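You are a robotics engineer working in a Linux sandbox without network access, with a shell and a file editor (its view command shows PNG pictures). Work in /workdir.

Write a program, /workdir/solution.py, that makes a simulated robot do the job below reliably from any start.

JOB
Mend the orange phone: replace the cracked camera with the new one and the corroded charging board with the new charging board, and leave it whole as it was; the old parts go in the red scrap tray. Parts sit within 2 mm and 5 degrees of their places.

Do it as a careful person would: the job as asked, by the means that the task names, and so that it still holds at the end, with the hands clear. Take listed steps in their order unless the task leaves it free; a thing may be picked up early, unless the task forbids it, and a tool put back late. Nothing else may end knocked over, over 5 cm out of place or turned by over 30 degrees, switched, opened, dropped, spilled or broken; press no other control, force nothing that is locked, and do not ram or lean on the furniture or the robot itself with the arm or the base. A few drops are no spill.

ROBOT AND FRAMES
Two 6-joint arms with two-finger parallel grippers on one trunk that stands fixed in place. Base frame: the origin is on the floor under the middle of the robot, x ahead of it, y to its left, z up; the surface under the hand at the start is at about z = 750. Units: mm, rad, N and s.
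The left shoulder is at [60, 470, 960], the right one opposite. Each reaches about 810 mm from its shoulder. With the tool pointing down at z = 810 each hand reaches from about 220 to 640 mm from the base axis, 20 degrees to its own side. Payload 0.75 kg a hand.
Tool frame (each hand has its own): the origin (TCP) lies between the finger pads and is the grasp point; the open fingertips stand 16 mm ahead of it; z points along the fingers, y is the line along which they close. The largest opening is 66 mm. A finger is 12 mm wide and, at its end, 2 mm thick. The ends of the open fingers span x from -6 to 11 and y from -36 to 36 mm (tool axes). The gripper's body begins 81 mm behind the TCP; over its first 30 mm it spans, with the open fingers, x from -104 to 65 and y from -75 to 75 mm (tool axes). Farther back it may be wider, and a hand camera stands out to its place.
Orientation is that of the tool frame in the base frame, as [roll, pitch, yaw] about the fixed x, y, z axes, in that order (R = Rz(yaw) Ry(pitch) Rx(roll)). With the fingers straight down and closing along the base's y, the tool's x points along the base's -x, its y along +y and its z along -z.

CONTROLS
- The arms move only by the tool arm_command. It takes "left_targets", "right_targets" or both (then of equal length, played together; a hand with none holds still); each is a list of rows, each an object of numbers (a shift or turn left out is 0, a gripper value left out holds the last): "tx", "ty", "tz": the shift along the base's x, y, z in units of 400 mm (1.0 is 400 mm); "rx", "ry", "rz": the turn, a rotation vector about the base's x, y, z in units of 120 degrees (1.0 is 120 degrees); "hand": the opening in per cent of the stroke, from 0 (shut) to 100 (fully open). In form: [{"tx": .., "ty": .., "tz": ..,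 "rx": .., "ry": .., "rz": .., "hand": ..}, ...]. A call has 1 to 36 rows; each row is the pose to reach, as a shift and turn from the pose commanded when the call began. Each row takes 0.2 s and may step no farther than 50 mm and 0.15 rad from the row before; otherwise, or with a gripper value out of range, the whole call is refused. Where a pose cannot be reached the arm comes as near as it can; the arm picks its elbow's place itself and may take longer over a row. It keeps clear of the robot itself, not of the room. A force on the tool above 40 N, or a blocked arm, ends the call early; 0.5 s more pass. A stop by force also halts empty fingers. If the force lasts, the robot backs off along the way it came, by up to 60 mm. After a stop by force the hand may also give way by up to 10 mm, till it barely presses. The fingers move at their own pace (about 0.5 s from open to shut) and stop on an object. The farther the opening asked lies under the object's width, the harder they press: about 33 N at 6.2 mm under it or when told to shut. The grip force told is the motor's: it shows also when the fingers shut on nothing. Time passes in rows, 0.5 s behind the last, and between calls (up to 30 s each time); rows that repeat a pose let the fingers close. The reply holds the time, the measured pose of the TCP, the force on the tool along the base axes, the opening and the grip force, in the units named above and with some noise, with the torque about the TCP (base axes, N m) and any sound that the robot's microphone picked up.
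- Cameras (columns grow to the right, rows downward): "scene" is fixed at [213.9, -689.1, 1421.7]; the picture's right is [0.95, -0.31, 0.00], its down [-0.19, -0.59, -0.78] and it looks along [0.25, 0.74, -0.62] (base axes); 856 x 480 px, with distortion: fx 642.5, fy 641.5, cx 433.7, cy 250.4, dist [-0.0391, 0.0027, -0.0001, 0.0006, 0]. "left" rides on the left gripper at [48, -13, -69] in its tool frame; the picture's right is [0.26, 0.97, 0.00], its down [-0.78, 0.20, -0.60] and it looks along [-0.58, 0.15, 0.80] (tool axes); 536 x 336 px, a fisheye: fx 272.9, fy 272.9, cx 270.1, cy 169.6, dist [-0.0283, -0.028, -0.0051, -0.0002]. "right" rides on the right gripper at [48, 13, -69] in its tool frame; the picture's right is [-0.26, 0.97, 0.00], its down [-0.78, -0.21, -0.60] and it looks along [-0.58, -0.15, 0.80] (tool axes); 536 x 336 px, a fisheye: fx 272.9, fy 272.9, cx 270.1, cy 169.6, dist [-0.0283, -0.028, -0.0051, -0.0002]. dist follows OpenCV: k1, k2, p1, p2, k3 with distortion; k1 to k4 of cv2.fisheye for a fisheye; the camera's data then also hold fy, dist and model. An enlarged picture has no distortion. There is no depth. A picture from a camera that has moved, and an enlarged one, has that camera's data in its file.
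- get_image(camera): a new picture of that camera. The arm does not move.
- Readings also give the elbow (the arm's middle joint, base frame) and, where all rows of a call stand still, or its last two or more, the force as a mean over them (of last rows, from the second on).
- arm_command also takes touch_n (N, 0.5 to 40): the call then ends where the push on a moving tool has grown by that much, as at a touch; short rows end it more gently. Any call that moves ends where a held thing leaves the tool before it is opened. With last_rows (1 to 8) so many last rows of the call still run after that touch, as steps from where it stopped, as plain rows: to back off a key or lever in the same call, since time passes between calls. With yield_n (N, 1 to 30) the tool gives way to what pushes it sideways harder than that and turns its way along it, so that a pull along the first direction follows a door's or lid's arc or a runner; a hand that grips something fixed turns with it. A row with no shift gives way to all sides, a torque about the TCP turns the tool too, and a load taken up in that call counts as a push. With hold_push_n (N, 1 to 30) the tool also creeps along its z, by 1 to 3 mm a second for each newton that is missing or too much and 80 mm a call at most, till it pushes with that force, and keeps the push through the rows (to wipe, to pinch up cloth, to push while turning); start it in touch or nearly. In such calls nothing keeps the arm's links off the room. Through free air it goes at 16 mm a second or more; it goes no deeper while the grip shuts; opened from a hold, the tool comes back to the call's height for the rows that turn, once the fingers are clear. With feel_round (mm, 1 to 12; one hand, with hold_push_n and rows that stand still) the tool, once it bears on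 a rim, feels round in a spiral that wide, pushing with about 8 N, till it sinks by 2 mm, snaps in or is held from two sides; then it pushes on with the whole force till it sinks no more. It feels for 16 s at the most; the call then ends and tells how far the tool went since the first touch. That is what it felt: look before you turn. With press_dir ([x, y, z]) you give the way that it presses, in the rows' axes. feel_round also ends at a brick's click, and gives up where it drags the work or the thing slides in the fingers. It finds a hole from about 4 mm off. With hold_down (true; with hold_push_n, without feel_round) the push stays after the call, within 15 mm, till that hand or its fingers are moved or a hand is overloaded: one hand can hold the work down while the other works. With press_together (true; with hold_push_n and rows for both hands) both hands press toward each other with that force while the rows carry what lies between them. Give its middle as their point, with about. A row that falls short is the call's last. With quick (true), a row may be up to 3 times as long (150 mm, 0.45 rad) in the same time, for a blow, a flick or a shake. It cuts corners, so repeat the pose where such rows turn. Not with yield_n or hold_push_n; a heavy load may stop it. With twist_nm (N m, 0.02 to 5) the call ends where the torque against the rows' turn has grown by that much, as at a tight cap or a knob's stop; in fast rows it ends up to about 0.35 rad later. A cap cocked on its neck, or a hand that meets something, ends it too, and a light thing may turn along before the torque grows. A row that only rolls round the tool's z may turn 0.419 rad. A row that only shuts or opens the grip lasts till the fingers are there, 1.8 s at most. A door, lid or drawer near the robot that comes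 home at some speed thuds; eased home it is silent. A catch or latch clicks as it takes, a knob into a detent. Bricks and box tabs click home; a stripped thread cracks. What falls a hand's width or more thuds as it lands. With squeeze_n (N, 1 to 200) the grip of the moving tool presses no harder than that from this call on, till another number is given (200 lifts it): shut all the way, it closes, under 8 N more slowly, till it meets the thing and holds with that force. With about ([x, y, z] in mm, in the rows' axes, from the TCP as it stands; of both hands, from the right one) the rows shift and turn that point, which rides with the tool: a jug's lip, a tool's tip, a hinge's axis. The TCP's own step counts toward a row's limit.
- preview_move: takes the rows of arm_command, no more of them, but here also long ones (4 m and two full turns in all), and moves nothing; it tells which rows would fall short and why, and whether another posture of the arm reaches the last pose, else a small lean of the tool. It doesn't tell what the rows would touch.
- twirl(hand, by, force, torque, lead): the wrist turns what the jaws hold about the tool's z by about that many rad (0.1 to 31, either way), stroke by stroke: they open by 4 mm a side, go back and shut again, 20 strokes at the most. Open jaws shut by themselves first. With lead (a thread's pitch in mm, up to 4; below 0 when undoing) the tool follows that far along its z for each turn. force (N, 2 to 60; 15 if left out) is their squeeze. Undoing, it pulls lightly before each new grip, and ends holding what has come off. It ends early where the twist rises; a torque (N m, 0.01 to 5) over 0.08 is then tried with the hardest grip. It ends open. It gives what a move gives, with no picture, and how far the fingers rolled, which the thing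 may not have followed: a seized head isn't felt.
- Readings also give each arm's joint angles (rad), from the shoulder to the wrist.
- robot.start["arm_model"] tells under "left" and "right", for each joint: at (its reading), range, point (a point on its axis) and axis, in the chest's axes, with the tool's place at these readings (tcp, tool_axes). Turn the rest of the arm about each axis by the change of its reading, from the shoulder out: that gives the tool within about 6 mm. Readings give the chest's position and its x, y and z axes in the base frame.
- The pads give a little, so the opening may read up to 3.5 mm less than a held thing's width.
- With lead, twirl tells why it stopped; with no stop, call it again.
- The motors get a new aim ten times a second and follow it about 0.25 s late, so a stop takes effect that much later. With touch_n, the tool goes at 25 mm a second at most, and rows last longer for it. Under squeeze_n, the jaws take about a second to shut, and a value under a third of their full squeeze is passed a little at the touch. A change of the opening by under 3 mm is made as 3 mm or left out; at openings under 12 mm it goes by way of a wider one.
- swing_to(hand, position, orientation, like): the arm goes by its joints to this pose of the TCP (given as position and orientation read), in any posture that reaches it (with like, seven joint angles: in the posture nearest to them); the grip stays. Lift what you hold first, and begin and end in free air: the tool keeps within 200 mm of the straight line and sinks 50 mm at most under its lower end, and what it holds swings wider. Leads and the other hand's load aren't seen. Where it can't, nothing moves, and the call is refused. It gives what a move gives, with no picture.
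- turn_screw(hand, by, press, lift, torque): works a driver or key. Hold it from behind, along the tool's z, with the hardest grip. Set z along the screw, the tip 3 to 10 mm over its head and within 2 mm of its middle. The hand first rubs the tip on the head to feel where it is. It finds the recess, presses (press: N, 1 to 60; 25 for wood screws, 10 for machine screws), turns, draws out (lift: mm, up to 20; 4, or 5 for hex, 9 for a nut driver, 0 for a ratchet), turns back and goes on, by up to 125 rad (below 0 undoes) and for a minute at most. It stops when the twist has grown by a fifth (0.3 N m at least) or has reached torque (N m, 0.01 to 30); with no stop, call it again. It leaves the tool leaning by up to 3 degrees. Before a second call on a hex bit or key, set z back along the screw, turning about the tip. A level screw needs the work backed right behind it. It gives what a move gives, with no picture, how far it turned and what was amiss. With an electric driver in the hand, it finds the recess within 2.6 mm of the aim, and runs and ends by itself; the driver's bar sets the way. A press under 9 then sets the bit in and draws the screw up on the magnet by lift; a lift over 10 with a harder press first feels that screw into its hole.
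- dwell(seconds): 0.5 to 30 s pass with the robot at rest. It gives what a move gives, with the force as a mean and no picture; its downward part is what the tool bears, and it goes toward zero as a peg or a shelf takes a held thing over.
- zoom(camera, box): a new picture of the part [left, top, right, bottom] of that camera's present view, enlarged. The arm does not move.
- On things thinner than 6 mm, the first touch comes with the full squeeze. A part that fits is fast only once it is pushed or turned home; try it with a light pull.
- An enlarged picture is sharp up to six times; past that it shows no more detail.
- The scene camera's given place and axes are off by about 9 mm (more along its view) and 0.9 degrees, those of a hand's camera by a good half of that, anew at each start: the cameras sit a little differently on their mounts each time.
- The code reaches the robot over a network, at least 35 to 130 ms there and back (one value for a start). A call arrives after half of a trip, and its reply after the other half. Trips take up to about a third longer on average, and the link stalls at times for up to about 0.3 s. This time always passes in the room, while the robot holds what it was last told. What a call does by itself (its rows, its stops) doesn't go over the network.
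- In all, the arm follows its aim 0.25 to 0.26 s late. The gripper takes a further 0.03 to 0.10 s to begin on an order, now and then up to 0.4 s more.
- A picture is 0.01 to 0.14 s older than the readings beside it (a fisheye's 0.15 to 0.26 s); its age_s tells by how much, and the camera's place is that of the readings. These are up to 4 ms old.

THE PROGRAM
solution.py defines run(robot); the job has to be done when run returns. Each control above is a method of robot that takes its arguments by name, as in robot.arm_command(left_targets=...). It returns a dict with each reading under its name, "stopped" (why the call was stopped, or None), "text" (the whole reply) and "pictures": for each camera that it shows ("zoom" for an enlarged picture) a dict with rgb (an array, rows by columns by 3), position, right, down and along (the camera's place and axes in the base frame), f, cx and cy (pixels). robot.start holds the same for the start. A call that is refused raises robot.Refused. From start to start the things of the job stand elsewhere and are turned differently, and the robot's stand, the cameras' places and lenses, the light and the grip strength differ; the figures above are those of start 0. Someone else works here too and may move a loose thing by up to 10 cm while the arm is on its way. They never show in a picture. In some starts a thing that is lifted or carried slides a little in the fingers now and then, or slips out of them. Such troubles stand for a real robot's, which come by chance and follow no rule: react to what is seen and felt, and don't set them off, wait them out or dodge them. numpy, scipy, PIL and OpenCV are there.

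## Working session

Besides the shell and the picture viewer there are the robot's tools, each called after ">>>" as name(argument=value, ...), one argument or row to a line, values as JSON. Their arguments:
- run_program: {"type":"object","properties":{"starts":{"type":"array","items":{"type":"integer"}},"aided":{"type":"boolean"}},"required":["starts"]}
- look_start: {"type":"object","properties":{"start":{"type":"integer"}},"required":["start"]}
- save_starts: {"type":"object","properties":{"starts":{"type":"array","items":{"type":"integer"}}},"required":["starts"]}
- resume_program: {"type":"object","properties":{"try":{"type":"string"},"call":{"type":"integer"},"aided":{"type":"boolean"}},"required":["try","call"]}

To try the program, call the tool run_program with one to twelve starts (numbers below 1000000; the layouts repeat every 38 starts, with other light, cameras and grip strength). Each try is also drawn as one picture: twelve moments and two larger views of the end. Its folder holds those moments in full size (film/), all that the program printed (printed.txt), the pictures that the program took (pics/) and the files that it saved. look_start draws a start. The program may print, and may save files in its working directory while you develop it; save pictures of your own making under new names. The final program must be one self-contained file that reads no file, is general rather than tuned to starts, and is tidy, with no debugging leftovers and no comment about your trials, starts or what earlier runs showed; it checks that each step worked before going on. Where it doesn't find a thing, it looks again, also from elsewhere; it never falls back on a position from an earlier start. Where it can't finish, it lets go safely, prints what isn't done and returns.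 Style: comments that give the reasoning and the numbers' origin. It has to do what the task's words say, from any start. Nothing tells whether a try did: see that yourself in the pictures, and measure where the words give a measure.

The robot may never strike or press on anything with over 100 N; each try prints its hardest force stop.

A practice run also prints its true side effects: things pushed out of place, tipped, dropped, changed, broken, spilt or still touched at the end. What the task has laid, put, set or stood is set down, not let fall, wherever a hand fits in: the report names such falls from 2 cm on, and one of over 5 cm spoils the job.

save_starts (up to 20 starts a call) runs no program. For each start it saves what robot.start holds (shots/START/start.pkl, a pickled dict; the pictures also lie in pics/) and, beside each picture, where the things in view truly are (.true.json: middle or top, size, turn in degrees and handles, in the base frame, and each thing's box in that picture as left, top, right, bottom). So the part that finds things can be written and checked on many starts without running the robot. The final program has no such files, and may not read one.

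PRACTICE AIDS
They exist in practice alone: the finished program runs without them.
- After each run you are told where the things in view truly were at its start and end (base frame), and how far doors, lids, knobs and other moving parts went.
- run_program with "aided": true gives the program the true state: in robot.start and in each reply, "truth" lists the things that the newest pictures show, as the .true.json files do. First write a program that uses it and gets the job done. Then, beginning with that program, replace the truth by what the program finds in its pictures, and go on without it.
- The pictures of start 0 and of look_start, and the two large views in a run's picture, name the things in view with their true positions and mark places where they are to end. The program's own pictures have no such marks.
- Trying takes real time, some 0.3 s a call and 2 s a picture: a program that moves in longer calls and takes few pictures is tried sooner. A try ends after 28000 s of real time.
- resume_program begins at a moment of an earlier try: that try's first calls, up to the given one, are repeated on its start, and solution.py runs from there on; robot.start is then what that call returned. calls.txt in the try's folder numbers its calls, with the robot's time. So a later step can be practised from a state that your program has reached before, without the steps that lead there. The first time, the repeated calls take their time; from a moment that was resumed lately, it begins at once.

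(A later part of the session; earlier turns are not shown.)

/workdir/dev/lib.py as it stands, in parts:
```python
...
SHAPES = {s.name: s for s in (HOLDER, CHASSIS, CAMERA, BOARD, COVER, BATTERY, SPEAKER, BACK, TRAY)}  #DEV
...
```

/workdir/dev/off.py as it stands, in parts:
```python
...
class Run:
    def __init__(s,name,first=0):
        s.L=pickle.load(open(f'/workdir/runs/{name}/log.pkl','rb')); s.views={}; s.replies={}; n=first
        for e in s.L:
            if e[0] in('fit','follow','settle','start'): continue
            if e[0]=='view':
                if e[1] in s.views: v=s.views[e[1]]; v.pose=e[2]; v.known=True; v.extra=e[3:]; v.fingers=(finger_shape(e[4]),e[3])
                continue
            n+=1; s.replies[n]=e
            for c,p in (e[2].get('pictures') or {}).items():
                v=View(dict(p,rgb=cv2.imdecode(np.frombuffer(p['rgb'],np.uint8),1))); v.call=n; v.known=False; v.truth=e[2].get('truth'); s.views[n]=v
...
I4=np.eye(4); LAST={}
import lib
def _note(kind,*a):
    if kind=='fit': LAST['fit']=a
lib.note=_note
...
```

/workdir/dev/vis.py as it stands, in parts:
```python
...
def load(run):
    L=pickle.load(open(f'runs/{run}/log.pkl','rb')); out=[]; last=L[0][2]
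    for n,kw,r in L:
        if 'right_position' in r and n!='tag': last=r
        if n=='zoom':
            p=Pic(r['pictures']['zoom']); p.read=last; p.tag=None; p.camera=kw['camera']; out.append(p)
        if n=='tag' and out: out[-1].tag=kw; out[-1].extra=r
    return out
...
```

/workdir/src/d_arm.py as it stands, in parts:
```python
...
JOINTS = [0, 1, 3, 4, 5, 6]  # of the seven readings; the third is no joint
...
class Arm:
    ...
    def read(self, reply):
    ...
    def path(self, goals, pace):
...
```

View /workdir/runs/016_start4/film.png

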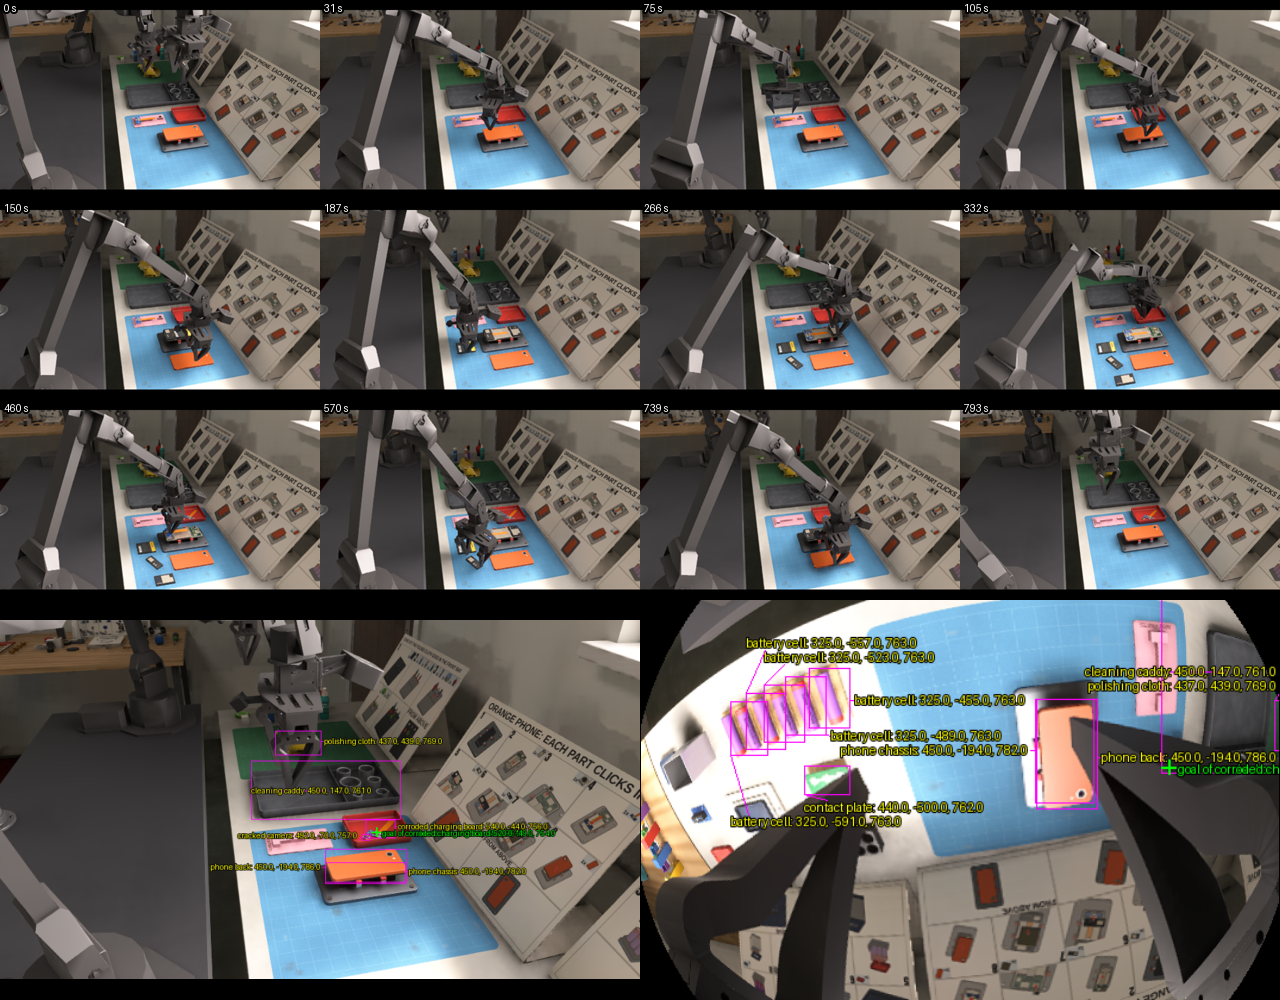

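```bash
cd /workdir; cp -r src /tmp/src_bak2; grep -v "located\|settle\|spot" runs/016_start4/out.txt | cut -c1-190 | head -120
```

```text
[8] mount [ 47.31  11.44 -68.87] [ 0.18 -0.2   0.14] 0.9111111111111111 [0.16 0.21 0.18] [0.1  0.13 0.07]
[9] squares [0. 0. 0. 0. 0. 0. 0. 0. 0.]
[18] inspected phone back [ 452.81 -187.29   32.34] yaw -0.0 tilt 0.5 |true [ 0.  0. 33.] 0 0 0.95
[27] phone [ 452.56 -187.14   -0.  ] -0.16209235104426245 0.844731977818854
[36] inspected new camera [-49.24 144.45  10.92] yaw 0.7 tilt 2.3 |true [-49. 145.  11.] 0 0 0.95
[42] inspected new charging board [-110.69  144.09   11.17] yaw 0.2 tilt 0.1 |true [-111.  145.   11.] 0 0 0.91
[48] inspected scrap tray [ 69.98 144.72  -0.56] yaw 90.3 tilt 0.4 |true [ 70. 145.   0.] 0 0 0.98
[48] ==== STEP 12 phone back aside real 122
[48] PLAN aside right grip [0. 0.] 0 lean 0 phone back [   0.3 -105.    -0. ] yaw -0.0 tilt 0.0  1.2
[51] see phone back [ 0.01  0.02 33.07] yaw 0.0 tilt 0.0 off [ 0.01  0.02 -0.03] |true [ 0.  0. 33.] 0 0 0.82
[54] see phone back [ 0.01  0.   33.05] yaw 0.0 tilt 0.0 off [ 0.01  0.   -0.05] |true [ 0.  0. 33.] 0 0 0.83
[64]    down [0.22 0.55 0.49] [-0.13 -0.09 -0.23]
[69] gripped 62.9 [-0.89 -0.   -2.57  0.    0.   -0.  ]
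[71] load phone back [ 0.28 -0.06 32.43] yaw 0.1 tilt 0.3 off [ 0.28 -0.06 -0.67] |true [ 0.  0. 33.] 0 0 0.85 [ 0.04 -0.04  0.21  0.46  0.1   0.06]
[72]    TEXT ['heard: pop']
[75] load phone back [-0.19  0.04 44.31] yaw -0.0 tilt 0.3 off [-0.19  0.04 11.21] |true [-1.  0. 45.] 0 0 0.95 [ 0.27  0.02 -0.12  0.03  0.05 -0.03]
[78] load phone back [   2.02 -104.68   25.12] yaw 0.1 tilt 0.5 |true [   2. -105.   26.] 0 0 0.92 [-0.31 -0.09 -0.07  0.17 -0.18  0.07]
[82] laid -0.5621199082973405
[85]    TRUTH moved phone back [452.0, -299.0, 779.0] -> [450.0, -298.0, 753.0] -90.0 0
[86] see phone back [   0.68 -103.93   -0.22] yaw 0.1 tilt 0.0 |true [   0. -104.    0.] 0 0 0.90
[86] ==== STEP 11 battery aside real 190
[86] PLAN aside right grip [-5.  0.] 0 lean 0 battery [-134.96  -15.38   -0.  ] yaw -0.0 tilt 0.0 1.5
[89] see battery [-4.93  0.07 33.43] yaw -0.0 tilt 0.1 off [ 0.07  0.07 -0.07] 0.92
[92] see battery [-4.93  0.07 33.43] yaw -0.1 tilt 0.1 off [ 0.07  0.07 -0.07] 0.94
[96]    down [-0.2  -0.28 -0.46] [0.04 0.08 0.03]
[100] gripped 52.9 [-0.42 -0.   -0.05 -0.    0.   -0.  ]
[102] load battery [-4.12  0.35 33.06] yaw -0.1 tilt 0.4 off [ 0.88  0.35 -0.44] 0.94 [ 0.63 -0.02 -0.42 -0.28 -0.48 -0.04]
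[103]    TEXT ['heard: pop']
[105]    TRUTH moved slim battery [445.0, -194.0, 786.0] -> [445.0, -195.0, 798.0] -90.0 0
[106] load battery [-4.64 -0.7  45.29] yaw 0.2 tilt 0.5 off [ 0.36 -0.7  11.79] 0.82 [ 0.03  0.01 -0.11 -0.03 -0.02  0.02]
[108]    TRUTH moved slim battery [445.0, -195.0, 798.0] -> [317.0, -209.0, 779.0] -90.0 1
[109] load battery [-132.44  -14.78   26.19] yaw -0.0 tilt 0.5 0.91 [-0.01 -0.01 -0.03  0.01  0.1  -0.04]
[112] laid -0.08819555337404239
[115]    TRUTH moved slim battery [317.0, -209.0, 779.0] -> [315.0, -208.0, 752.0] -90.0 0
[116] see battery [-134.4   -14.54   -0.26] yaw -0.1 tilt 0.0 0.93
[116] ==== STEP 10 speaker housing aside real 250
[116] PLAN aside right grip [-50.7   0. ] 0 lean 0 speaker housing [-119.74  -90.34   -0.  ] yaw 30.0 tilt 0.0  1.3
[119] see speaker housing [-50.66  -0.03  33.14] yaw 0.1 tilt 0.0 off [-0.01 -0.03  0.04] |true [-51.   0.  33.] 0 0 0.84
[122] see speaker housing [-50.68  -0.03  33.16] yaw 0.2 tilt 0.1 off [-0.03 -0.03  0.06] |true [-51.   0.  33.] 0 0 0.87
[124]    down [-0.98 -0.18 -0.35] [-0.16  0.25 -0.1 ]
[125]    TEXT ['heard: pop']
[125] gripped 57.2 [ 1.12  0.    0.64  0.   -0.    0.  ]
[127] load speaker housing [-50.92  -0.63  33.19] yaw 0.4 tilt 0.4 off [-0.27 -0.63  0.09] |true [-51.   0.  33.] 0 0 0.91 [-0.4  -0.15  0.04 -0.02 -0.44  0.38]
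[131] load speaker housing [-49.45   0.75  48.26] yaw 0.5 tilt 1.2 off [ 1.2   0.75 15.16] |true [-50.   1.  48.] 0 1 0.93 [ 0.05  0.   -0.08  0.14 -0.04  0.11]
[134] load speaker housing [-117.22  -88.06   25.98] yaw 29.8 tilt 0.4 |true [-118.  -88.   26.] 29 0 0.91 [ 0.08 -0.01 -0.06 -0.19 -0.21 -0.01]
[137] laid -0.027424080971705678
[140]    TRUTH moved speaker housing [332.0, -282.0, 779.0] -> [329.0, -284.0, 753.0] -60.0 0
[141] see speaker housing [-120.17  -90.27    0.  ] yaw 30.2 tilt 0.1 |true [-121.  -90.    0.] 30 0 0.91
[141] ==== STEP 9 mainboard cover aside real 307
[141] PLAN aside right grip [46.  0.] 0 lean 0 mainboard cover [-104.53 -165.3    -0.  ] yaw 90.0 tilt 0.0  3.6
[144] see mainboard cover [46.04  0.   33.06] yaw 0.1 tilt 0.0 off [ 0.04  0.   -0.04] |true [46.  0. 33.] 0 0 0.97
[147] see mainboard cover [46.01  0.02 33.15] yaw 0.0 tilt 0.0 off [0.01 0.02 0.05] |true [46.  0. 33.] 0 0 0.85
[157]    down [-0.19 -0.83 -1.43] [-0.04  0.17  0.25]
[162] gripped 56.9 [ 0.8   0.    2.22 -0.    0.    0.  ]
[164] load mainboard cover [46.07  0.1  33.3 ] yaw 0.1 tilt 0.2 off [0.07 0.1  0.2 ] |true [46.  0. 33.] 0 0 0.86 [-0.    0.05 -0.21 -0.09 -0.03  0.13]
[165]    TEXT ['heard: pop']
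[168] load mainboard cover [45.11 -0.6  43.49] yaw 0.0 tilt 0.4 off [-0.89 -0.6  10.39] |true [45. -1. 44.] 0 0 0.83 [ 0.19 -0.06 -0.3  -0.1  -0.   -0.12]
[171] load mainboard cover [ -99.89 -163.73   27.88] yaw 90.5 tilt 0.7 |true [-101. -164.   28.] 90 1 0.98 [-0.12 -0.02 -0.07  0.1   0.46  0.04]
[174] laid -0.07614688215813459
[177]    TRUTH moved mainboard cover [349.0, -358.0, 781.0] -> [345.0, -360.0, 753.0] 0.0 0
[178] see mainboard cover [-103.91 -165.64   -0.06] yaw 90.1 tilt 0.1 |true [-105. -166.    0.] 90 0 0.92
[178] ==== STEP 8 cracked camera in the scrap tray real 373
[178] PLAN in the scrap tray right grip [51. 17.] 0 lean 6 cracked camera [ 39.09 124.49   4.  ] yaw 30.0 tilt 0.0  1.3
[181] see cracked camera [51.07 16.99 32.68] yaw 0.2 tilt 0.0 off [ 0.07 -0.01 -0.02] |true [51. 17. 33.] 0 0 0.91
[184] see cracked camera [51.02 16.98 32.68] yaw -1.5 tilt 0.0 off [ 0.02 -0.02 -0.02] |true [51. 17. 33.] 0 0 0.81
[194]    down [ 0.1   0.43 -1.01] [0.09 0.08 0.1 ]
[198]    TEXT ['heard: pop']
[198] gripped 10.9 [-0.36  0.    0.26  0.    0.01  0.  ]
[200] load cracked camera [50.58 16.59 32.75] yaw -0.0 tilt 2.2 off [-0.42 -0.41  0.05] |true [51. 17. 33.] 0 0 0.76 [-0.6  -0.11 -0.08 -0.43  2.22  0.23]
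[204] load cracked camera [50.08 16.08 43.34] yaw -0.3 tilt 2.3 off [-0.92 -0.92 10.64] |true [50. 16. 44.] 0 0 0.86 [-0.23  0.22  0.38  0.01 -0.04 -0.15]
[207] load cracked camera [ 37.52 125.73  27.95] yaw 30.3 tilt 1.6 |true [ 38. 127.  27.] 30 2 0.62 [-0.39 -0.04  0.24  0.02 -1.77 -0.08]
[207] see scrap tray [ 70.04 144.3    0.01] yaw 90.1 tilt 0.0 |true [ 70. 145.   0.] 0 0 0.92
[209] laid 0.48428676207093346
[212]    TRUTH moved cracked camera [488.0, -67.0, 780.0] -> [492.0, -70.0, 757.0] -60.0 0
[213] see cracked camera [ 41.57 123.66   3.99] yaw 29.0 tilt 0.0 |true [ 42. 124.   4.] 30 0 0.81
[213] ==== STEP 7 new camera in the phone real 439
[213] PLAN in the phone right grip [51. 17.] 0 lean 0 new camera [51.  17.  32.7] yaw -0.0 tilt 0.0 off [-0.  0.  0.]  0.4
[216] see new camera [-49.2  144.36  11.  ] yaw -1.8 tilt 0.0 |true [-49. 145.  11.] 0 0 0.87
[219] see new camera [-49.15 144.4   10.99] yaw 0.1 tilt 0.0 |true [-49. 145.  11.] 0 0 0.90
[223]    down [0.07 0.86 0.57] [ 0.15 -0.11  0.31]
[228] gripped 10.9 [-0.31 -0.   -0.16 -0.    0.   -0.  ]
[230] load new camera [-48.45 144.48  10.88] yaw 0.5 tilt 0.0 |true [-49. 145.  11.] 0 1 0.83 [ 1.09 -0.08  0.19 -0.11 -0.1   0.53]
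[234] load new camera [-48.44 143.74  20.46] yaw 0.6 tilt 1.7 |true [-48. 145.  21.] 0 1 0.96 [-0.14 -0.    0.4  -0.02  1.68  0.03]
[237] load new camera [51.39 16.49 46.12] yaw -0.3 tilt 0.6 off [ 0.39 -0.51 13.42] |true [52. 17. 46.] -1 2 0.93 [-0.14  0.05  0.23  0.03  0.53 -0.06]
[240] load new camera [50.44 17.09 40.08] yaw 0.2 tilt 3.5 off [-0.56  0.09  7.38] |true [51. 17. 39.] 0 2 0.96 [-0.38  0.2   0.78 -0.07 -3.46  0.02]
[245] sunk new camera [51.93 17.06 34.76] yaw 0.1 tilt 0.2 off [0.93 0.06 2.06] |true [51. 17. 39.] 0 2 0.00
[246] bear 5 [-0.01  0.01 -0.01] [-2.6 -2.4  7.2]
[247] bear 9 [-0.3 -0.2 -0.3] [ 2.6  2.1 12.6]
[248]    TEXT ['heard: snap']
[248] bear 14 [-0.8   0.01 -1.41] [-5.  -2.7 16.4]
[249]    TEXT ['heard: pop']
[253] see new camera [51.05 16.72 32.71] yaw -0.9 tilt 0.0 off [ 0.05 -0.28  0.01] |true [51. 17. 34.] -1 0 0.82
[253] ==== STEP 6 corroded charging board in the scrap tray real 508
[253] PLAN in the scrap tray right grip [-48.   0.] 0 lean 12 corroded charging board [ 90.03 149.35   4.01] yaw 45.0 tilt 0.0  2.4
[256] see corroded charging board [-21.87   0.05  32.82] yaw 0.1 tilt 0.0 off [-0.02  0.05  0.02] |true [-22.   0.  33.] 0 0 0.45
[259] see corroded charging board [-22.07   0.12  32.86] yaw -0.1 tilt 0.0 off [-0.22  0.12  0.06] |true [-22.   0.  33.] 0 0 0.49
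[262]    down [-0.39 -0.22  0.09] [ 0.13 -0.01 -0.02]
[263]    TEXT ['heard: pop']
[263] gripped 18.9 [ 0.19  0.   -0.09 -0.    0.   -0.  ]
[265] load corroded charging board [-21.53  -0.67  32.33] yaw -0.2 tilt 0.1 off [ 0.32 -0.67 -0.47] |true [-22.   0.  33.] 0 0 0.73 [ 0.56 -0.26 -0.    0.06  0.08 -0.26]
[269] load corroded charging board [-20.49  -0.12  47.19] yaw 0.1 tilt 1.1 off [ 1.36 -0.12 14.39] |true [-21.   0.  48.] 0 0 0.39 [ 0.11  0.19  0.11  0.   -1.03  0.45]
[272] load corroded charging board [ 88.84 146.39  23.47] yaw 45.1 tilt 1.1 |true [ 89. 147.  23.] 45 1 0.89 [-0.44  0.06  0.37 -0.09  0.93 -0.18]
[272] see scrap tray [ 69.3  144.26   0.06] yaw 90.2 tilt 0.1 |true [ 70. 145.   0.] 0 0 0.92
[275] laid -0.3197322349815508
[278]    TRUTH moved corroded charging board [539.0, -47.0, 776.0] -> [540.0, -44.0, 756.0] -45.0 0
[279] see corroded charging board [ 89.29 149.21   4.02] yaw 45.2 tilt 0.1 |true [ 90. 150.   4.] 45 0 0.92
[279] ==== STEP 5 new charging board in the phone real 570
[279] PLAN in the phone right grip [-48.   0.] 0 lean 0 new charging board [-21.85   0.    32.8 ] yaw -0.0 tilt 0.0 off [-0.  0.  0.]  0.3
[282] see new charging board [-110.34  144.1    11.01] yaw 0.1 tilt 0.0 |true [-111.  145.   11.] 0 0 0.92
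[285] see new charging board [-110.25  144.12   10.96] yaw 0.1 tilt 0.0 |true [-111.  145.   11.] 0 0 0.91
[291]    down [ 0.02 -0.58 -0.1 ] [-0.19 -0.01  0.  ]
[292] gripped 18.9 [ 0.4   0.    0.09  0.   -0.   -0.  ]
[294] load new charging board [-110.66  143.55   11.23] yaw 0.1 tilt 0.8 |true [-111.  144.   11.] 0 0 0.90 [-0.54  0.04  0.23 -0.71  0.07 -0.09]
[298] load new charging board [-111.69  142.51   23.22] yaw 0.1 tilt 0.8 |true [-112.  143.   23.] 0 1 0.92 [-0.41 -0.    0.23  0.41 -0.01  0.02]
[301] load new charging board [-21.43   2.08  43.91] yaw 1.4 tilt 0.4 off [ 0.42  2.08 11.11] |true [-21.   1.  44.] 0 0 0.45 [ 0.02  0.32 -0.07  0.22 -0.31  1.32]
[310] load new charging board [-22.04   0.65  41.12] yaw 1.3 tilt 2.1 off [-0.19  0.65  8.32] |true [-22.   0.  40.] 0 0 0.41 [ 0.07  0.28  0.12  0.24 -2.25  1.37]
[312] sunk new charging board [-21.8   -0.07  34.1 ] yaw -0.0 tilt 0.1 off [ 0.05 -0.07  1.3 ] |true [-22.   0.  40.] 0 0 0.00
[313] bear 5 [-0.39 -0.19 -0.2 ] [-1.5 -0.1  3.2]
[314]    TEXT ['heard: snap']
[314] bear 9 [-0.49  0.2  -1.4 ] [-0.9 -0.3  9.4]
```

```bash
cd /workdir; grep -v "located\|settle\|spot\|TRUTH" runs/016_start4/out.txt | cut -c1-170 | awk -F'[][]' '$2>314' | sed 's/ yaw/ y/; s/ tilt/ t/; s/|true \[[^]]*\]/|/' | grep -v " see \|down"; grep settle runs/016_start4/out.txt | awk '{print $3}' | tr '\n' ' '; grep located runs/016_start4/out.txt | awk '{print $NF}' | tr '\n' ' '
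```

```text
[319] ==== STEP 4 mainboard cover in the phone real 659
[319] PLAN in the phone right grip [46.  0.] 0 lean 0 mainboard cover [46.  -0.  33.1] y -0.0 t 0.0 off [-0. -0.  0.]  1.3
[337] gripped 56.9 [-0.91  0.    0.18  0.    0.01 -0.  ]
[339] load mainboard cover [-103.64 -165.33    0.02] y 90.2 t 0.6 | 90 0 0.97 [ 0.38  0.    0.03  0.39  0.25 -0.08]
[343] load mainboard cover [-102.88 -163.74   14.84] y 90.2 t 0.1 | 90 1 0.96 [ 0.04 -0.02 -0.08 -0.05 -0.03 -0.01]
[346] load mainboard cover [42.39 -5.85 38.57] y -0.3 t 0.4 off [-3.61 -5.85  5.47] | 0 0 0.83 [-0.08  0.06  0.24 -0.14 -0.66 -0.01]
[357] load mainboard cover [46.14  0.24 37.31] y -0.2 t 0.4 off [0.14 0.24 4.21] | 0 1 0.81 [ 0.11 -0.06 -0.26 -0.21  0.01 -0.04]
[364] sunk mainboard cover [46.3   0.25 34.05] y -0.2 t 0.3 off [0.3  0.25 0.95] | 0 1 0.00
[365] bear 5 [-0.  -0.  -0.2] [3.  2.2 8.1]
[366]    TEXT ['heard: snap, snap']
[366] bear 9 [-0.1  -0.41 -1.3 ] [ 7.3  5.2 13.5]
[371] ==== STEP 3 speaker housing in the phone real 768
[371] PLAN in the phone right grip [-50.7   0. ] 0 lean 0 speaker housing [-50.65   0.    33.1 ] y -0.0 t 0.0 off [-0.  0.  0.]  0.1
[384] gripped 57.2 [-0.38  0.   -0.3   0.   -0.01  0.  ]
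[386] load speaker housing [-119.71  -90.87    0.12] y 29.8 t 0.7 | 30 0 0.95 [ 0.12 -0.16 -0.16 -0.04 -0.4   0.22]
[390] load speaker housing [-118.12  -90.05   14.79] y 29.9 t 0.8 | 29 0 0.97 [ 0.07  0.01 -0.1   0.2  -0.08  0.13]
[393] load speaker housing [-52.98  -2.69  38.32] y -0.3 t 0.9 off [-2.33 -2.69  5.22] | -1 1 0.97 [-0.12  0.01  0.13  0.09  0.2  -0.05]
[397] load speaker housing [-51.23   0.17  39.45] y -0.2 t 0.0 off [-0.58  0.17  6.35] | 0 0 0.93 [-0.07 -0.01  0.09 -0.18  0.05 -0.15]
[409] sunk speaker housing [-49.05   1.62  36.25] y -0.1 t 0.4 off [1.6  1.62 3.15] | 0 0 0.00
[410] bear 5 [ 0.  -0.1 -0.1] [-0.2 -0.9  7.2]
[411] bear 9 [-0.01 -0.1  -0.11] [ 0.7  0.5 10.6]
[412] bear 14 [-0.01 -0.11 -1.1 ] [-1.3 -0.6 13.4]
[413] bear 20 [ 0.09 -0.11 -1.41] [ 3.2  3.4 18.8]
[416] load speaker housing [-48.36   1.63  35.44] y 0.1 t 3.3 off [2.29 1.63 2.34] | 0 4 0.97 [-0.   -0.01  0.45 -0.31  3.95  0.05]
[419] load speaker housing [-48.89   1.66  46.87] y -0.1 t 0.4 off [ 1.76  1.66 13.77] | 0 0 0.89 [-0.03  0.01  0.01  0.1  -0.    0.05]
[426] load speaker housing [-50.17   0.06  40.42] y 0.0 t 0.2 off [0.48 0.06 7.32] | 0 1 0.97 [ 0.13 -0.01 -0.16 -0.   -0.08  0.06]
[429] sunk speaker housing [-50.33   0.18  34.31] y 0.1 t 0.1 off [0.32 0.18 1.21] | 0 1 1.00
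[430] bear 5 [-0.19 -0.09 -0.2 ] [2.5 0.6 5.8]
[431] bear 9 [-0.19 -0.1  -0.29] [ 3.1  1.3 10.6]
[432] bear 14 [-0.28 -0.2  -0.49] [-0.4 -0.6 14. ]
[433]    TEXT ['heard: snap']
[433] bear 20 [-0.27 -0.4  -1.6 ] [ 4.7  3.1 19.8]
[438] ==== STEP 2 battery in the phone real 909
[438] PLAN in the phone right grip [-5.  0.] 0 lean 0 battery [-5.   0.  33.5] y -0.0 t 0.0 off [-0.  0.  0.] 0.2
[451] gripped 52.9 [-1.34 -0.    0.11  0.    0.01 -0.  ]
[453] load battery [-133.66  -14.53   -0.61] y 0.1 t 0.6 0.96 [ 0.6   0.01  0.05  0.12 -0.31  0.12]
[457] load battery [-134.47  -15.44   13.17] y 0.1 t 0.8 0.93 [ 0.07 -0.02 -0.06  0.05 -0.32  0.06]
[460] load battery [-9.51 -2.78 40.06] y -0.4 t 1.2 off [-4.51 -2.78  6.56] 0.99 [-0.03 -0.   -0.01  0.    0.1  -0.03]
[463] load battery [-4.62  0.02 39.99] y -0.2 t 0.1 off [0.38 0.02 6.49] 0.92 [-0.02  0.01 -0.01 -0.02  0.17 -0.01]
[474] sunk battery [-4.88  0.11 33.98] y 0.0 t 0.2 off [0.12 0.11 0.48] 0.00
[475] bear 5 [-0.01 -0.09 -0.11] [-2.  -0.5  7.1]
[476]    TEXT ['heard: snap']
[476] bear 9 [ 0.3  -0.31 -0.8 ] [ 2.4  1.7 11.6]
[481] ==== STEP 1 phone back in the phone real 989
[481] PLAN in the phone right grip [0. 0.] 0 lean 0 phone back [-0.   0.  33.1] y -0.0 t 0.0 off [-0.  0.  0.]  0.1
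[498] gripped 62.9 [-0.08  0.    0.63  0.    0.    0.  ]
[500] load phone back [   1.29 -104.12   -0.45] y 0.4 t 0.7 | 0 0 0.95 [ 0.5  -0.08  0.25  0.29 -0.26  0.  ]
[504] load phone back [   1.47 -104.11   12.37] y 0.3 t 0.9 | 0 0 0.94 [-0.01 -0.01 -0.1   0.17 -0.   -0.04]
[507] load phone back [-1.88 -3.45 41.2 ] y -0.5 t 0.9 off [-1.88 -3.45  8.1 ] | -1 1 0.95 [-0.05  0.08  0.09 -0.18  0.01 -0.08]
[518] load phone back [-0.31 -0.55 39.14] y 0.2 t 0.2 off [-0.31 -0.55  6.04] | 0 0 0.95 [ 0.32 -0.   -0.1   0.02  0.15  0.04]
[520] sunk phone back [ 0.3   0.01 33.51] y 0.1 t 0.2 off [0.3  0.01 0.41] | 0 0 0.00
[521] bear 5 [-0.09 -0.1  -0.09] [-1.3 -0.8  6.4]
[522] bear 9 [-0.09 -0.11 -0.19] [ 4.1  2.3 11.9]
[525] load phone back [ 0.13 -0.29 33.6 ] y 0.1 t 0.2 off [ 0.13 -0.29  0.5 ] | 0 0 0.86 [ 0.01 -0.03  0.05 -0.    0.05  0.01]
[532] bear 12 [ 0.5   0.19 -0.29] [ 0.5  1.1 15.4]
[533]    TEXT ['heard: snap']
[533] bear 20 [ 0.31 -0.31 -1.4 ] [ 2.8  1.8 20.9]
[540] real time 1120
8 4 2 2 3 1 0 0 1 8 4 1 8 3 0 2 4 0 3 1 0 1 4 0 6 0 8 1 8 5 2 2 1 10 4 1 2 2 0 9 8 0 8 0 0 0.61 0.89 0.93 0.9 0.97 0.9 0.95 0.71 0.72 0.79 0.73 0.83 0.77 0.79 0.77 0.82 0.93 0.97 0.85 0.89 0.88 0.86 0.83 0.81 0.72 0.72 0.76 0.75 0.72 0.76 0.8 0.81 0.92 0.91 0.92 0.86 0.83 0.83 0.91 0.88 0.87 0.93 0.93 0.93 0.82 0.82 0.8 0.83 0.94 0.91 0.9 0.7 0.71 0.81 0.86 0.93 0.91 0.89 0.85 0.84 0.87 0.81 0.83 0.74 0.83 0.84 0.84 0.87 0.91 0.89 0.95 0.83 0.79 0.77 0.81 0.73 0.74 0.7 0.75 0.73 0.74 0.74 0.73 0.71 0.73 0.84 0.8 0.86 0.89 0.93 0.95 0.85 0.89 0.98 0.97 0.99 0.8 
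```

```bash
cd /workdir; awk -F'[][]' '($2>=343 && $2<=364) || ($2>=390 && $2<=410) || ($2>=457 && $2<=474)' runs/016_start4/out.txt | grep "located\|settle" | cut -c1-150; python3 - <<'E'
import sys; sys.path.insert(0,'/workdir/dev')
from off import *
R=Run('016_start4')
for n in list(range(343,365))+list(range(390,410)):
    e=R.replies[n]
    if e[0]=='arm_command':
        r=e[2]; t=e[1]['right_targets']; l=t[-1]
        print(n,len(t),np.array([l['tx'],l['ty'],l['tz']])*400,np.array([l['rx'],l['ry'],l['rz']])*120,np.array(r['right_position']),np.array(r['right_joint angles'])[JOINTS].round(3).tolist(),np.array(r['right_wrist_force']))
E
```

```text
[343] located right [ 349.08 -347.18   32.65] [0.12 0.41 0.03] [-0.19 -0.25 -0.09] 0.87
[346] located right [ 498.66 -193.01   56.09] [-0.25 -0.78  0.47] [ 0.2   0.21 -0.17] 0.91
[355]       settle 8 [-0.03 -0.32  1.91] [-0.11  0.26  0.12]
[357] located right [ 502.12 -186.99   55.13] [-0.12 -0.04 -0.6 ] [-0.06 -0.12 -0.02] 0.89
[363]       settle 5 [-0.15 -0.27  0.75] [-0.13  0.05  0.18]
[390] located right [ 336.92 -275.09   33.23] [-0.19 -0.07  0.01] [-0.01  0.09  0.08] 0.81
[393] located right [ 403.41 -189.44   56.55] [-0.17  0.14 -0.23] [-0.04  0.08 -0.07] 0.73
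[395]       settle 1 [ 0.3  -0.22  0.61] [-0.12  0.08  0.08]
[397] located right [ 404.94 -186.69   57.65] [-0.23 -0.1  -0.13] [0.07 0.   0.01] 0.74
[408]       settle 10 [-0.97 -0.69 -0.46] [-0.2   0.32  0.  ]
[457] located right [ 321.69 -202.04   30.6 ] [ 0.18  0.06 -0.01] [-0.1   0.14  0.09] 0.73
[460] located right [ 447.22 -189.72   57.39] [-0.31 -0.03  0.25] [ 0.16  0.35 -0.18] 0.84
[461]       settle 0 [-0.41  0.12  0.28] [-0.15  0.01  0.27]
[463] located right [ 451.78 -187.13   57.41] [-0.04  0.07 -0.21] [-0.01 -0.1   0.05] 0.8
[473]       settle 9 [-0.22  0.29  0.11] [-0.12  0.05 -0.05]Traceback (most recent call last):
  File "<stdin>", line 3, in <module>
  File "/workdir/dev/off.py", line 13, in __init__
    for c,p in (e[2].get('pictures') or {}).items():
                ^^^^^^^^
AttributeError: 'str' object has no attribute 'get'
```

```bash
cd /workdir; python3 - <<'E'
s=open('dev/off.py').read()
s=s.replace("""            if e[0] in('fit','follow','settle','start'): continue
""","""            if e[0]=='part': s.parts.append(e[1:]); continue
            if e[0] in('fit','follow','settle','start'): continue
""").replace("s.replies={};","s.replies={}; s.parts=[];")
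s=s.replace("import lib\n","import lib\nlib.SHAPES\n")
open('dev/off.py','w').write(s)
E
python3 - <<'E'
import sys; sys.path.insert(0,'/workdir/dev')
from off import *
R=Run('016_start4')
for n in list(range(342,365))+list(range(391,410)):
    e=R.replies[n]
    if e[0]=='arm_command':
        r=e[2]; t=e[1]['right_targets']; l=t[-1]
        print(n,len(t),np.array([l['tx'],l['ty'],l['tz']])*400,np.array([l['rx'],l['ry'],l['rz']])*120,np.array(r['right_position']),np.array(r['right_joint angles'])[JOINTS].round(3).tolist(),np.array(r['right_wrist_force']))
E
```

```text
344 27 [147.91 154.58  20.58] [  1.05   0.36 -90.94] [ 497.  -201.3  805.9] [0.56, 0.747, 1.286, -0.028, 1.124, 0.642] [-8.3 -5.2  2.4]
347 8 [ 0.05  7.9  -0.28] [0.52 0.18 0.78] [ 498.6 -195.9  804.5] [0.567, 0.764, 1.258, -0.023, 1.134, 0.644] [-6.8 -4.9  1. ]
348 5 [ 7.34  0.33 15.35] [ 0.76 -2.02 -0.19] [ 501.3 -194.9  806. ] [0.567, 0.764, 1.253, -0.028, 1.131, 0.644] [-0.8 -0.6 -4.5]
349 5 [-4.78 -2.23 -3.74] [-0.46  0.96 -0.13] [ 499.1 -196.2  804.5] [0.567, 0.763, 1.26, -0.026, 1.131, 0.644] [ 7.6  4.5 -4.3]
350 5 [3.42 2.27 3.68] [ 0.48 -0.57  0.06] [ 501.5 -194.4  808. ] [0.567, 0.763, 1.25, -0.026, 1.136, 0.644] [ 4.9  5.1 -2.8]
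351 5 [-2.13 -2.25 -3.63] [-0.47  0.2   0.08] [ 501.2 -194.7  806.9] [0.567, 0.763, 1.253, -0.026, 1.131, 0.644] [10.   6.5 -3.9]
352 5 [-1.66  0.01 -0.25] [ 0.06  0.45 -0.14] [ 498.7 -196.3  804.3] [0.567, 0.761, 1.264, -0.026, 1.129, 0.644] [ 5.2  3.4 -4.1]
353 5 [3.52 2.22 3.71] [ 0.39 -0.65 -0.01] [ 501.  -194.8  807.9] [0.567, 0.761, 1.251, -0.026, 1.136, 0.644] [-2.3 -0.8 -3.3]
354 5 [-2.29 -2.49 -3.82] [-0.49  0.2   0.2 ] [ 500.1 -195.5  805.1] [0.567, 0.761, 1.264, -0.026, 1.122, 0.644] [ 9.8  6.4 -4.8]
355 5 [2.13 2.29 3.63] [ 0.5  -0.18 -0.14] [ 500.6 -195.2  805.5] [0.567, 0.761, 1.264, -0.026, 1.121, 0.644] [ 2.8  0.4 -3. ]
358 6 [ -0.42  -2.89 -15.91] [-0.07  1.07  0.12] [ 501.  -193.5  802.9] [0.565, 0.768, 1.258, -0.017, 1.117, 0.637] [-5.3 -2.2  2. ]
359 5 [-2.3   0.27  9.07] [-0.31 -0.6  -0.25] [ 500.7 -195.7  802.6] [0.564, 0.766, 1.264, -0.021, 1.117, 0.644] [ 9.8  4.8 -3.5]
360 5 [2.06 1.39 1.81] [ 0.5  -0.4   0.61] [ 500.5 -195.1  802.8] [0.564, 0.766, 1.264, -0.017, 1.117, 0.634] [-0.6  0.3 -4. ]
361 5 [-0.26  0.57 -0.  ] [ 0.18  0.11 -0.36] [ 500.7 -195.   803.1] [0.564, 0.764, 1.262, -0.017, 1.117, 0.634] [ 3.3  3.7 -3.3]
362 5 [-1.54 -1.   -7.29] [-0.43  0.7  -0.33] [ 500.3 -195.5  803. ] [0.564, 0.764, 1.264, -0.017, 1.119, 0.635] [-5.9 -4.3 -0.4]
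363 5 [3.04 1.66 9.16] [ 0.56 -0.78  0.27] [ 501.  -195.   803.3] [0.564, 0.764, 1.262, -0.017, 1.117, 0.637] [ 2.4  1.2 -3.7]
364 7 [ -5.01  -3.09 -18.34] [-1.01  1.53 -0.11] [ 500.8 -195.3  802.2] [0.564, 0.766, 1.265, -0.017, 1.114, 0.637] [-7.8 -6.   5.8]
391 17 [64.07 82.45 19.95] [ -0.9    2.01 -30.58] [ 401.8 -198.3  807. ] [0.674, 0.536, 1.681, -0.005, 0.962, 0.752] [-4.9 -5.1  0.9]
394 6 [ 5.9   8.14 13.9 ] [ 1.27 -2.59  0.65] [ 406.  -195.4  810.9] [0.679, 0.532, 1.672, -0.019, 0.955, 0.752] [ 0.8 -0.3 -4.8]
395 5 [ -5.62  -5.51 -14.19] [-0.93  1.81 -0.89] [ 403.6 -195.4  808.2] [0.679, 0.534, 1.681, -0.012, 0.946, 0.756] [2.6 1.4 1.5]
398 7 [ 5.25  0.71 -1.87] [ 0.51 -0.75  0.63] [ 405.4 -194.1  805.6] [0.677, 0.539, 1.681, -0.01, 0.932, 0.752] [-5.  -4.   2.3]
399 5 [-4.37 -0.28 -1.62] [-0.37  0.57 -0.11] [ 405.3 -194.7  804.9] [0.677, 0.539, 1.684, -0.012, 0.929, 0.752] [3.9 2.7 3.8]
400 5 [4.17 2.83 3.24] [ 0.4  -0.63 -0.  ] [ 405.9 -194.6  805.5] [0.677, 0.539, 1.681, -0.016, 0.93, 0.752] [-5.1 -4.1  0.6]
401 5 [-4.44 -2.98 -3.23] [-0.49  0.7  -0.05] [ 404.6 -194.5  805.4] [0.677, 0.539, 1.681, -0.01, 0.935, 0.756] [-0.6  0.4  2.6]
402 5 [4.5  2.59 7.83] [ 0.63 -1.19  0.52] [ 405.5 -194.9  805.4] [0.677, 0.539, 1.681, -0.014, 0.932, 0.754] [ 0.2 -0.3 -1.4]
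403 5 [-0.12 -0.01 -4.58] [-0.26  0.51 -0.41] [ 406.5 -194.7  805.8] [0.677, 0.539, 1.679, -0.016, 0.93, 0.754] [-6.6 -5.   1.9]
404 5 [-4.39 -2.57 -3.24] [-0.3   0.74  0.24] [ 404.9 -194.5  805.7] [0.677, 0.539, 1.681, -0.01, 0.935, 0.754] [0.7 0.7 2.1]
405 5 [3.04 1.39 1.62] [ 0.08 -0.63 -0.18] [ 406.  -193.8  805.7] [0.677, 0.539, 1.681, -0.012, 0.93, 0.754] [-1.1 -0.7  2.3]
406 5 [-2.9  -1.54 -1.62] [-0.22  0.51 -0.06] [ 405.8 -194.3  805. ] [0.677, 0.539, 1.682, -0.012, 0.929, 0.754] [4.4 2.9 3.3]
407 5 [ 0.17 -0.21  0.  ] [-0.01  0.   -0.  ] [ 405.8 -194.3  805.1] [0.677, 0.539, 1.682, -0.012, 0.929, 0.754] [1.9 2.  3.6]
408 5 [-0.  0.  0.] [0. 0. 0.] [ 405.8 -194.3  805.1] [0.677, 0.539, 1.682, -0.012, 0.929, 0.754] [3.1 2.7 2.8]
409 7 [ 2.31  1.88 -2.16] [ 0.24 -0.29  0.01] [ 405.7 -194.   805. ] [0.677, 0.543, 1.677, -0.01, 0.935, 0.752] [-7.3 -5.8  6.3]
```

```bash
cd /workdir; cat >> dev/off.py <<'E'
import io
def ck(path):
    class U(pickle.Unpickler):
        def persistent_load(s,p): return None if p=='robot' else lib.SHAPES[p[6:]] if p.startswith('shape') else getattr(lib,p[6:])
    return U(open(path,'rb')).load()[0]
E
python3 - <<'E'
import sys,glob; sys.path.insert(0,'/workdir/dev')
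from off import *
for f in sorted(glob.glob('runs/016_start4/ck_*'),key=lambda s:int(s.split('_')[-1][:-4])):
    h=ck(f).hands[0]; print(f[-10:],(h.slack*1e3).round(1),(np.sqrt(np.diag(h.doubt))*1e3).round(1))
E
cat dev/spec.py | head -20
```

```text
/ck_48.pkl [  2.3 -28.7  -7.3  -1.5  -2.4   0.2   5.7  11.8   8.4   2.3   3.    5.6] [1.5 3.9 5.7 2.6 4.  1.9 0.7 2.4 2.  1.5 0.9 0.8]
/ck_86.pkl [  1.9 -19.8  -6.7   0.   -2.    1.2   5.8  12.8   8.2   2.2   2.3   5.8] [1.4 1.5 2.8 3.8 1.5 1.8 0.7 0.8 2.  1.5 0.8 0.7]
ck_116.pkl [ -0.1 -15.4  -5.5   1.8  -2.6   1.2   5.1  12.    6.9   2.2   2.4   5.6] [1.2 1.5 2.3 2.7 1.8 1.6 0.5 0.6 1.2 1.3 0.6 0.7]
ck_141.pkl [ -0.1 -13.6  -5.6   1.6  -2.9   0.    5.1  11.6   6.6   2.3   2.5   5.9] [1.3 1.6 1.9 2.6 1.8 1.5 0.5 0.5 0.8 1.1 0.6 0.6]
ck_178.pkl [ -1.1 -12.7  -4.2   1.5  -5.8   0.    5.2  11.5   6.8   2.3   2.5   6.1] [1.9 1.6 2.3 2.6 2.  2.7 0.5 0.4 0.7 1.1 0.5 0.6]
ck_213.pkl [ -0.6 -26.1  -2.8  -2.3  -6.6   2.3   5.   12.1   7.1   2.3   2.5   5.9] [1.  1.8 2.8 1.8 2.1 1.6 0.4 0.4 0.7 1.  0.5 0.6]
ck_253.pkl [  0.1 -23.3  -8.2   0.1  -1.5   0.3   5.   12.4   6.9   2.2   2.7   6. ] [1.3 1.8 2.5 2.4 2.  1.  0.4 0.4 0.6 1.  0.4 0.5]
ck_279.pkl [  0.4 -24.2  -5.3   0.5  -1.2   1.1   4.9  12.2   6.7   2.4   2.8   5.9] [1.4 2.1 3.8 2.5 2.7 1.9 0.4 0.3 0.6 0.8 0.4 0.5]
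ck_319.pkl [  0.  -19.7  -6.9   2.2  -1.3  -0.8   4.9  12.3   6.5   3.2   2.6   5.9] [1.6 1.6 1.6 1.6 1.4 1.4 0.4 0.3 0.5 0.7 0.4 0.4]
ck_371.pkl [ -0.2 -19.8  -8.8   1.3  -1.2   2.4   4.8  12.2   6.6   3.1   2.7   5.8] [4.  1.5 1.9 1.9 1.8 1.8 0.4 0.3 0.5 0.7 0.4 0.4]
ck_438.pkl [  0.8 -16.7  -9.2  -0.7  -0.5   3.9   4.9  12.1   6.6   2.6   2.7   5.7] [2.2 1.5 1.7 1.7 1.5 2.3 0.4 0.3 0.5 0.6 0.4 0.4]
ck_481.pkl [  0.4 -19.3 -10.6  -0.1   1.1   1.9   4.9  12.1   6.5   2.5   2.5   5.8] [1.5 1.7 2.6 2.3 1.8 1.8 0.4 0.3 0.5 0.6 0.3 0.4]
D=(35,35,38); G=(95,95,95); RD=(215,55,45); ST=(190,180,165); GR=(45,85,60); BL=(35,75,170); FX=(215,125,35); YE=(235,200,70); WH=(235,230,225); OR=(255,130,55); BE=(200,185,165)
SPEC=dict(
holder=[[-85,85,-51,51,0,8,G,6,'s'],[-82,-74,40,48,8,9,None,4,'xy'],[17,26.7,32.3,38,30,32,RD,0,'xyz'],[17,27,32,39,8,29,None,0,'xy'],
  [-66.8,66.8,-31.9,31.9,30.5,32.9,D,7.5,'z']],
chassis=[[-64.8,64.8,-30,30,32.95,33,ST,6,''],[-62.1,-60.6,8,24,33,34,D,0,'y'],[-41.3,-39.8,8,24,33,34,D,0,'y'],[-61,-42,24.3,27,33,34,D,0,'y'],
  [-37.7,-36.2,8,27,33,34,D,0,'y'],[26.2,27.6,8,27,33,34,D,0,'y'],[-30,20,27.3,31,33,33.5,D,0,'y'],[64.3,65.6,-20,20,33,33.5,D,0,'x'],
  [30,62,-27,27,33,33.8,GR,0,''],[44,59,-14,4,33.8,35.2,ST,0,''],[34,46,-25,-16,33.8,35,ST,0,''],[31,35,-6,6,33.8,34.9,D,0,''],[52.7,59.3,-23.3,-16.7,33.8,35,D,3.3,'']],
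camera=[[45,57,11,23,33.3,37,ST,0,''],[46.6,55.4,12.6,21.4,37,38.3,D,4.4,'']],
board=[[-60.5,-41.5,-24,24,33.1,33.9,BL,0,''],[-52.5,-43.5,-10,10,33.9,36.7,ST,0,''],[-61.5,-54.2,-4.2,4.2,33.9,36.5,ST,0,''],[-41.5,18.3,-6,6,33.05,33.25,FX,0,'']],
cover=[[28,64,-29,29,33.2,37.9,D,1,''],[32,60,-17,8,37.9,38,BE,0,''],[32,49,-25,-10,37.9,38,BE,0,'']],
battery=[[-36,26,-27,27,33.5,38.1,D,1.5,''],[11.8,25.2,-25,25,38.1,38.2,YE,0,''],[-29,-21.4,-21.6,10.1,38.1,38.2,WH,0,'']],
speaker=[[-64,-38,-29,29,33.2,38,D,1,''],[-60,-44.3,6,24.4,38,38.1,BE,0,''],[-59.5,-53.3,-7.8,-3.6,38,38.1,BE,0,''],[-59.5,-53.3,-15.8,-11.6,38,38.1,BE,0,'']],
back=[[-67,67,-32,32,33.2,38.9,OR,8,''],[-66.4,66.4,-31.4,31.4,38.9,39.5,OR,7.4,''],[44,58,10,24,39.5,39.6,WH,7,''],[46.2,55.8,12.2,21.8,39.6,39.7,D,4.8,''],[53,57,2,6,39.5,39.6,WH,2,'']],
)
```

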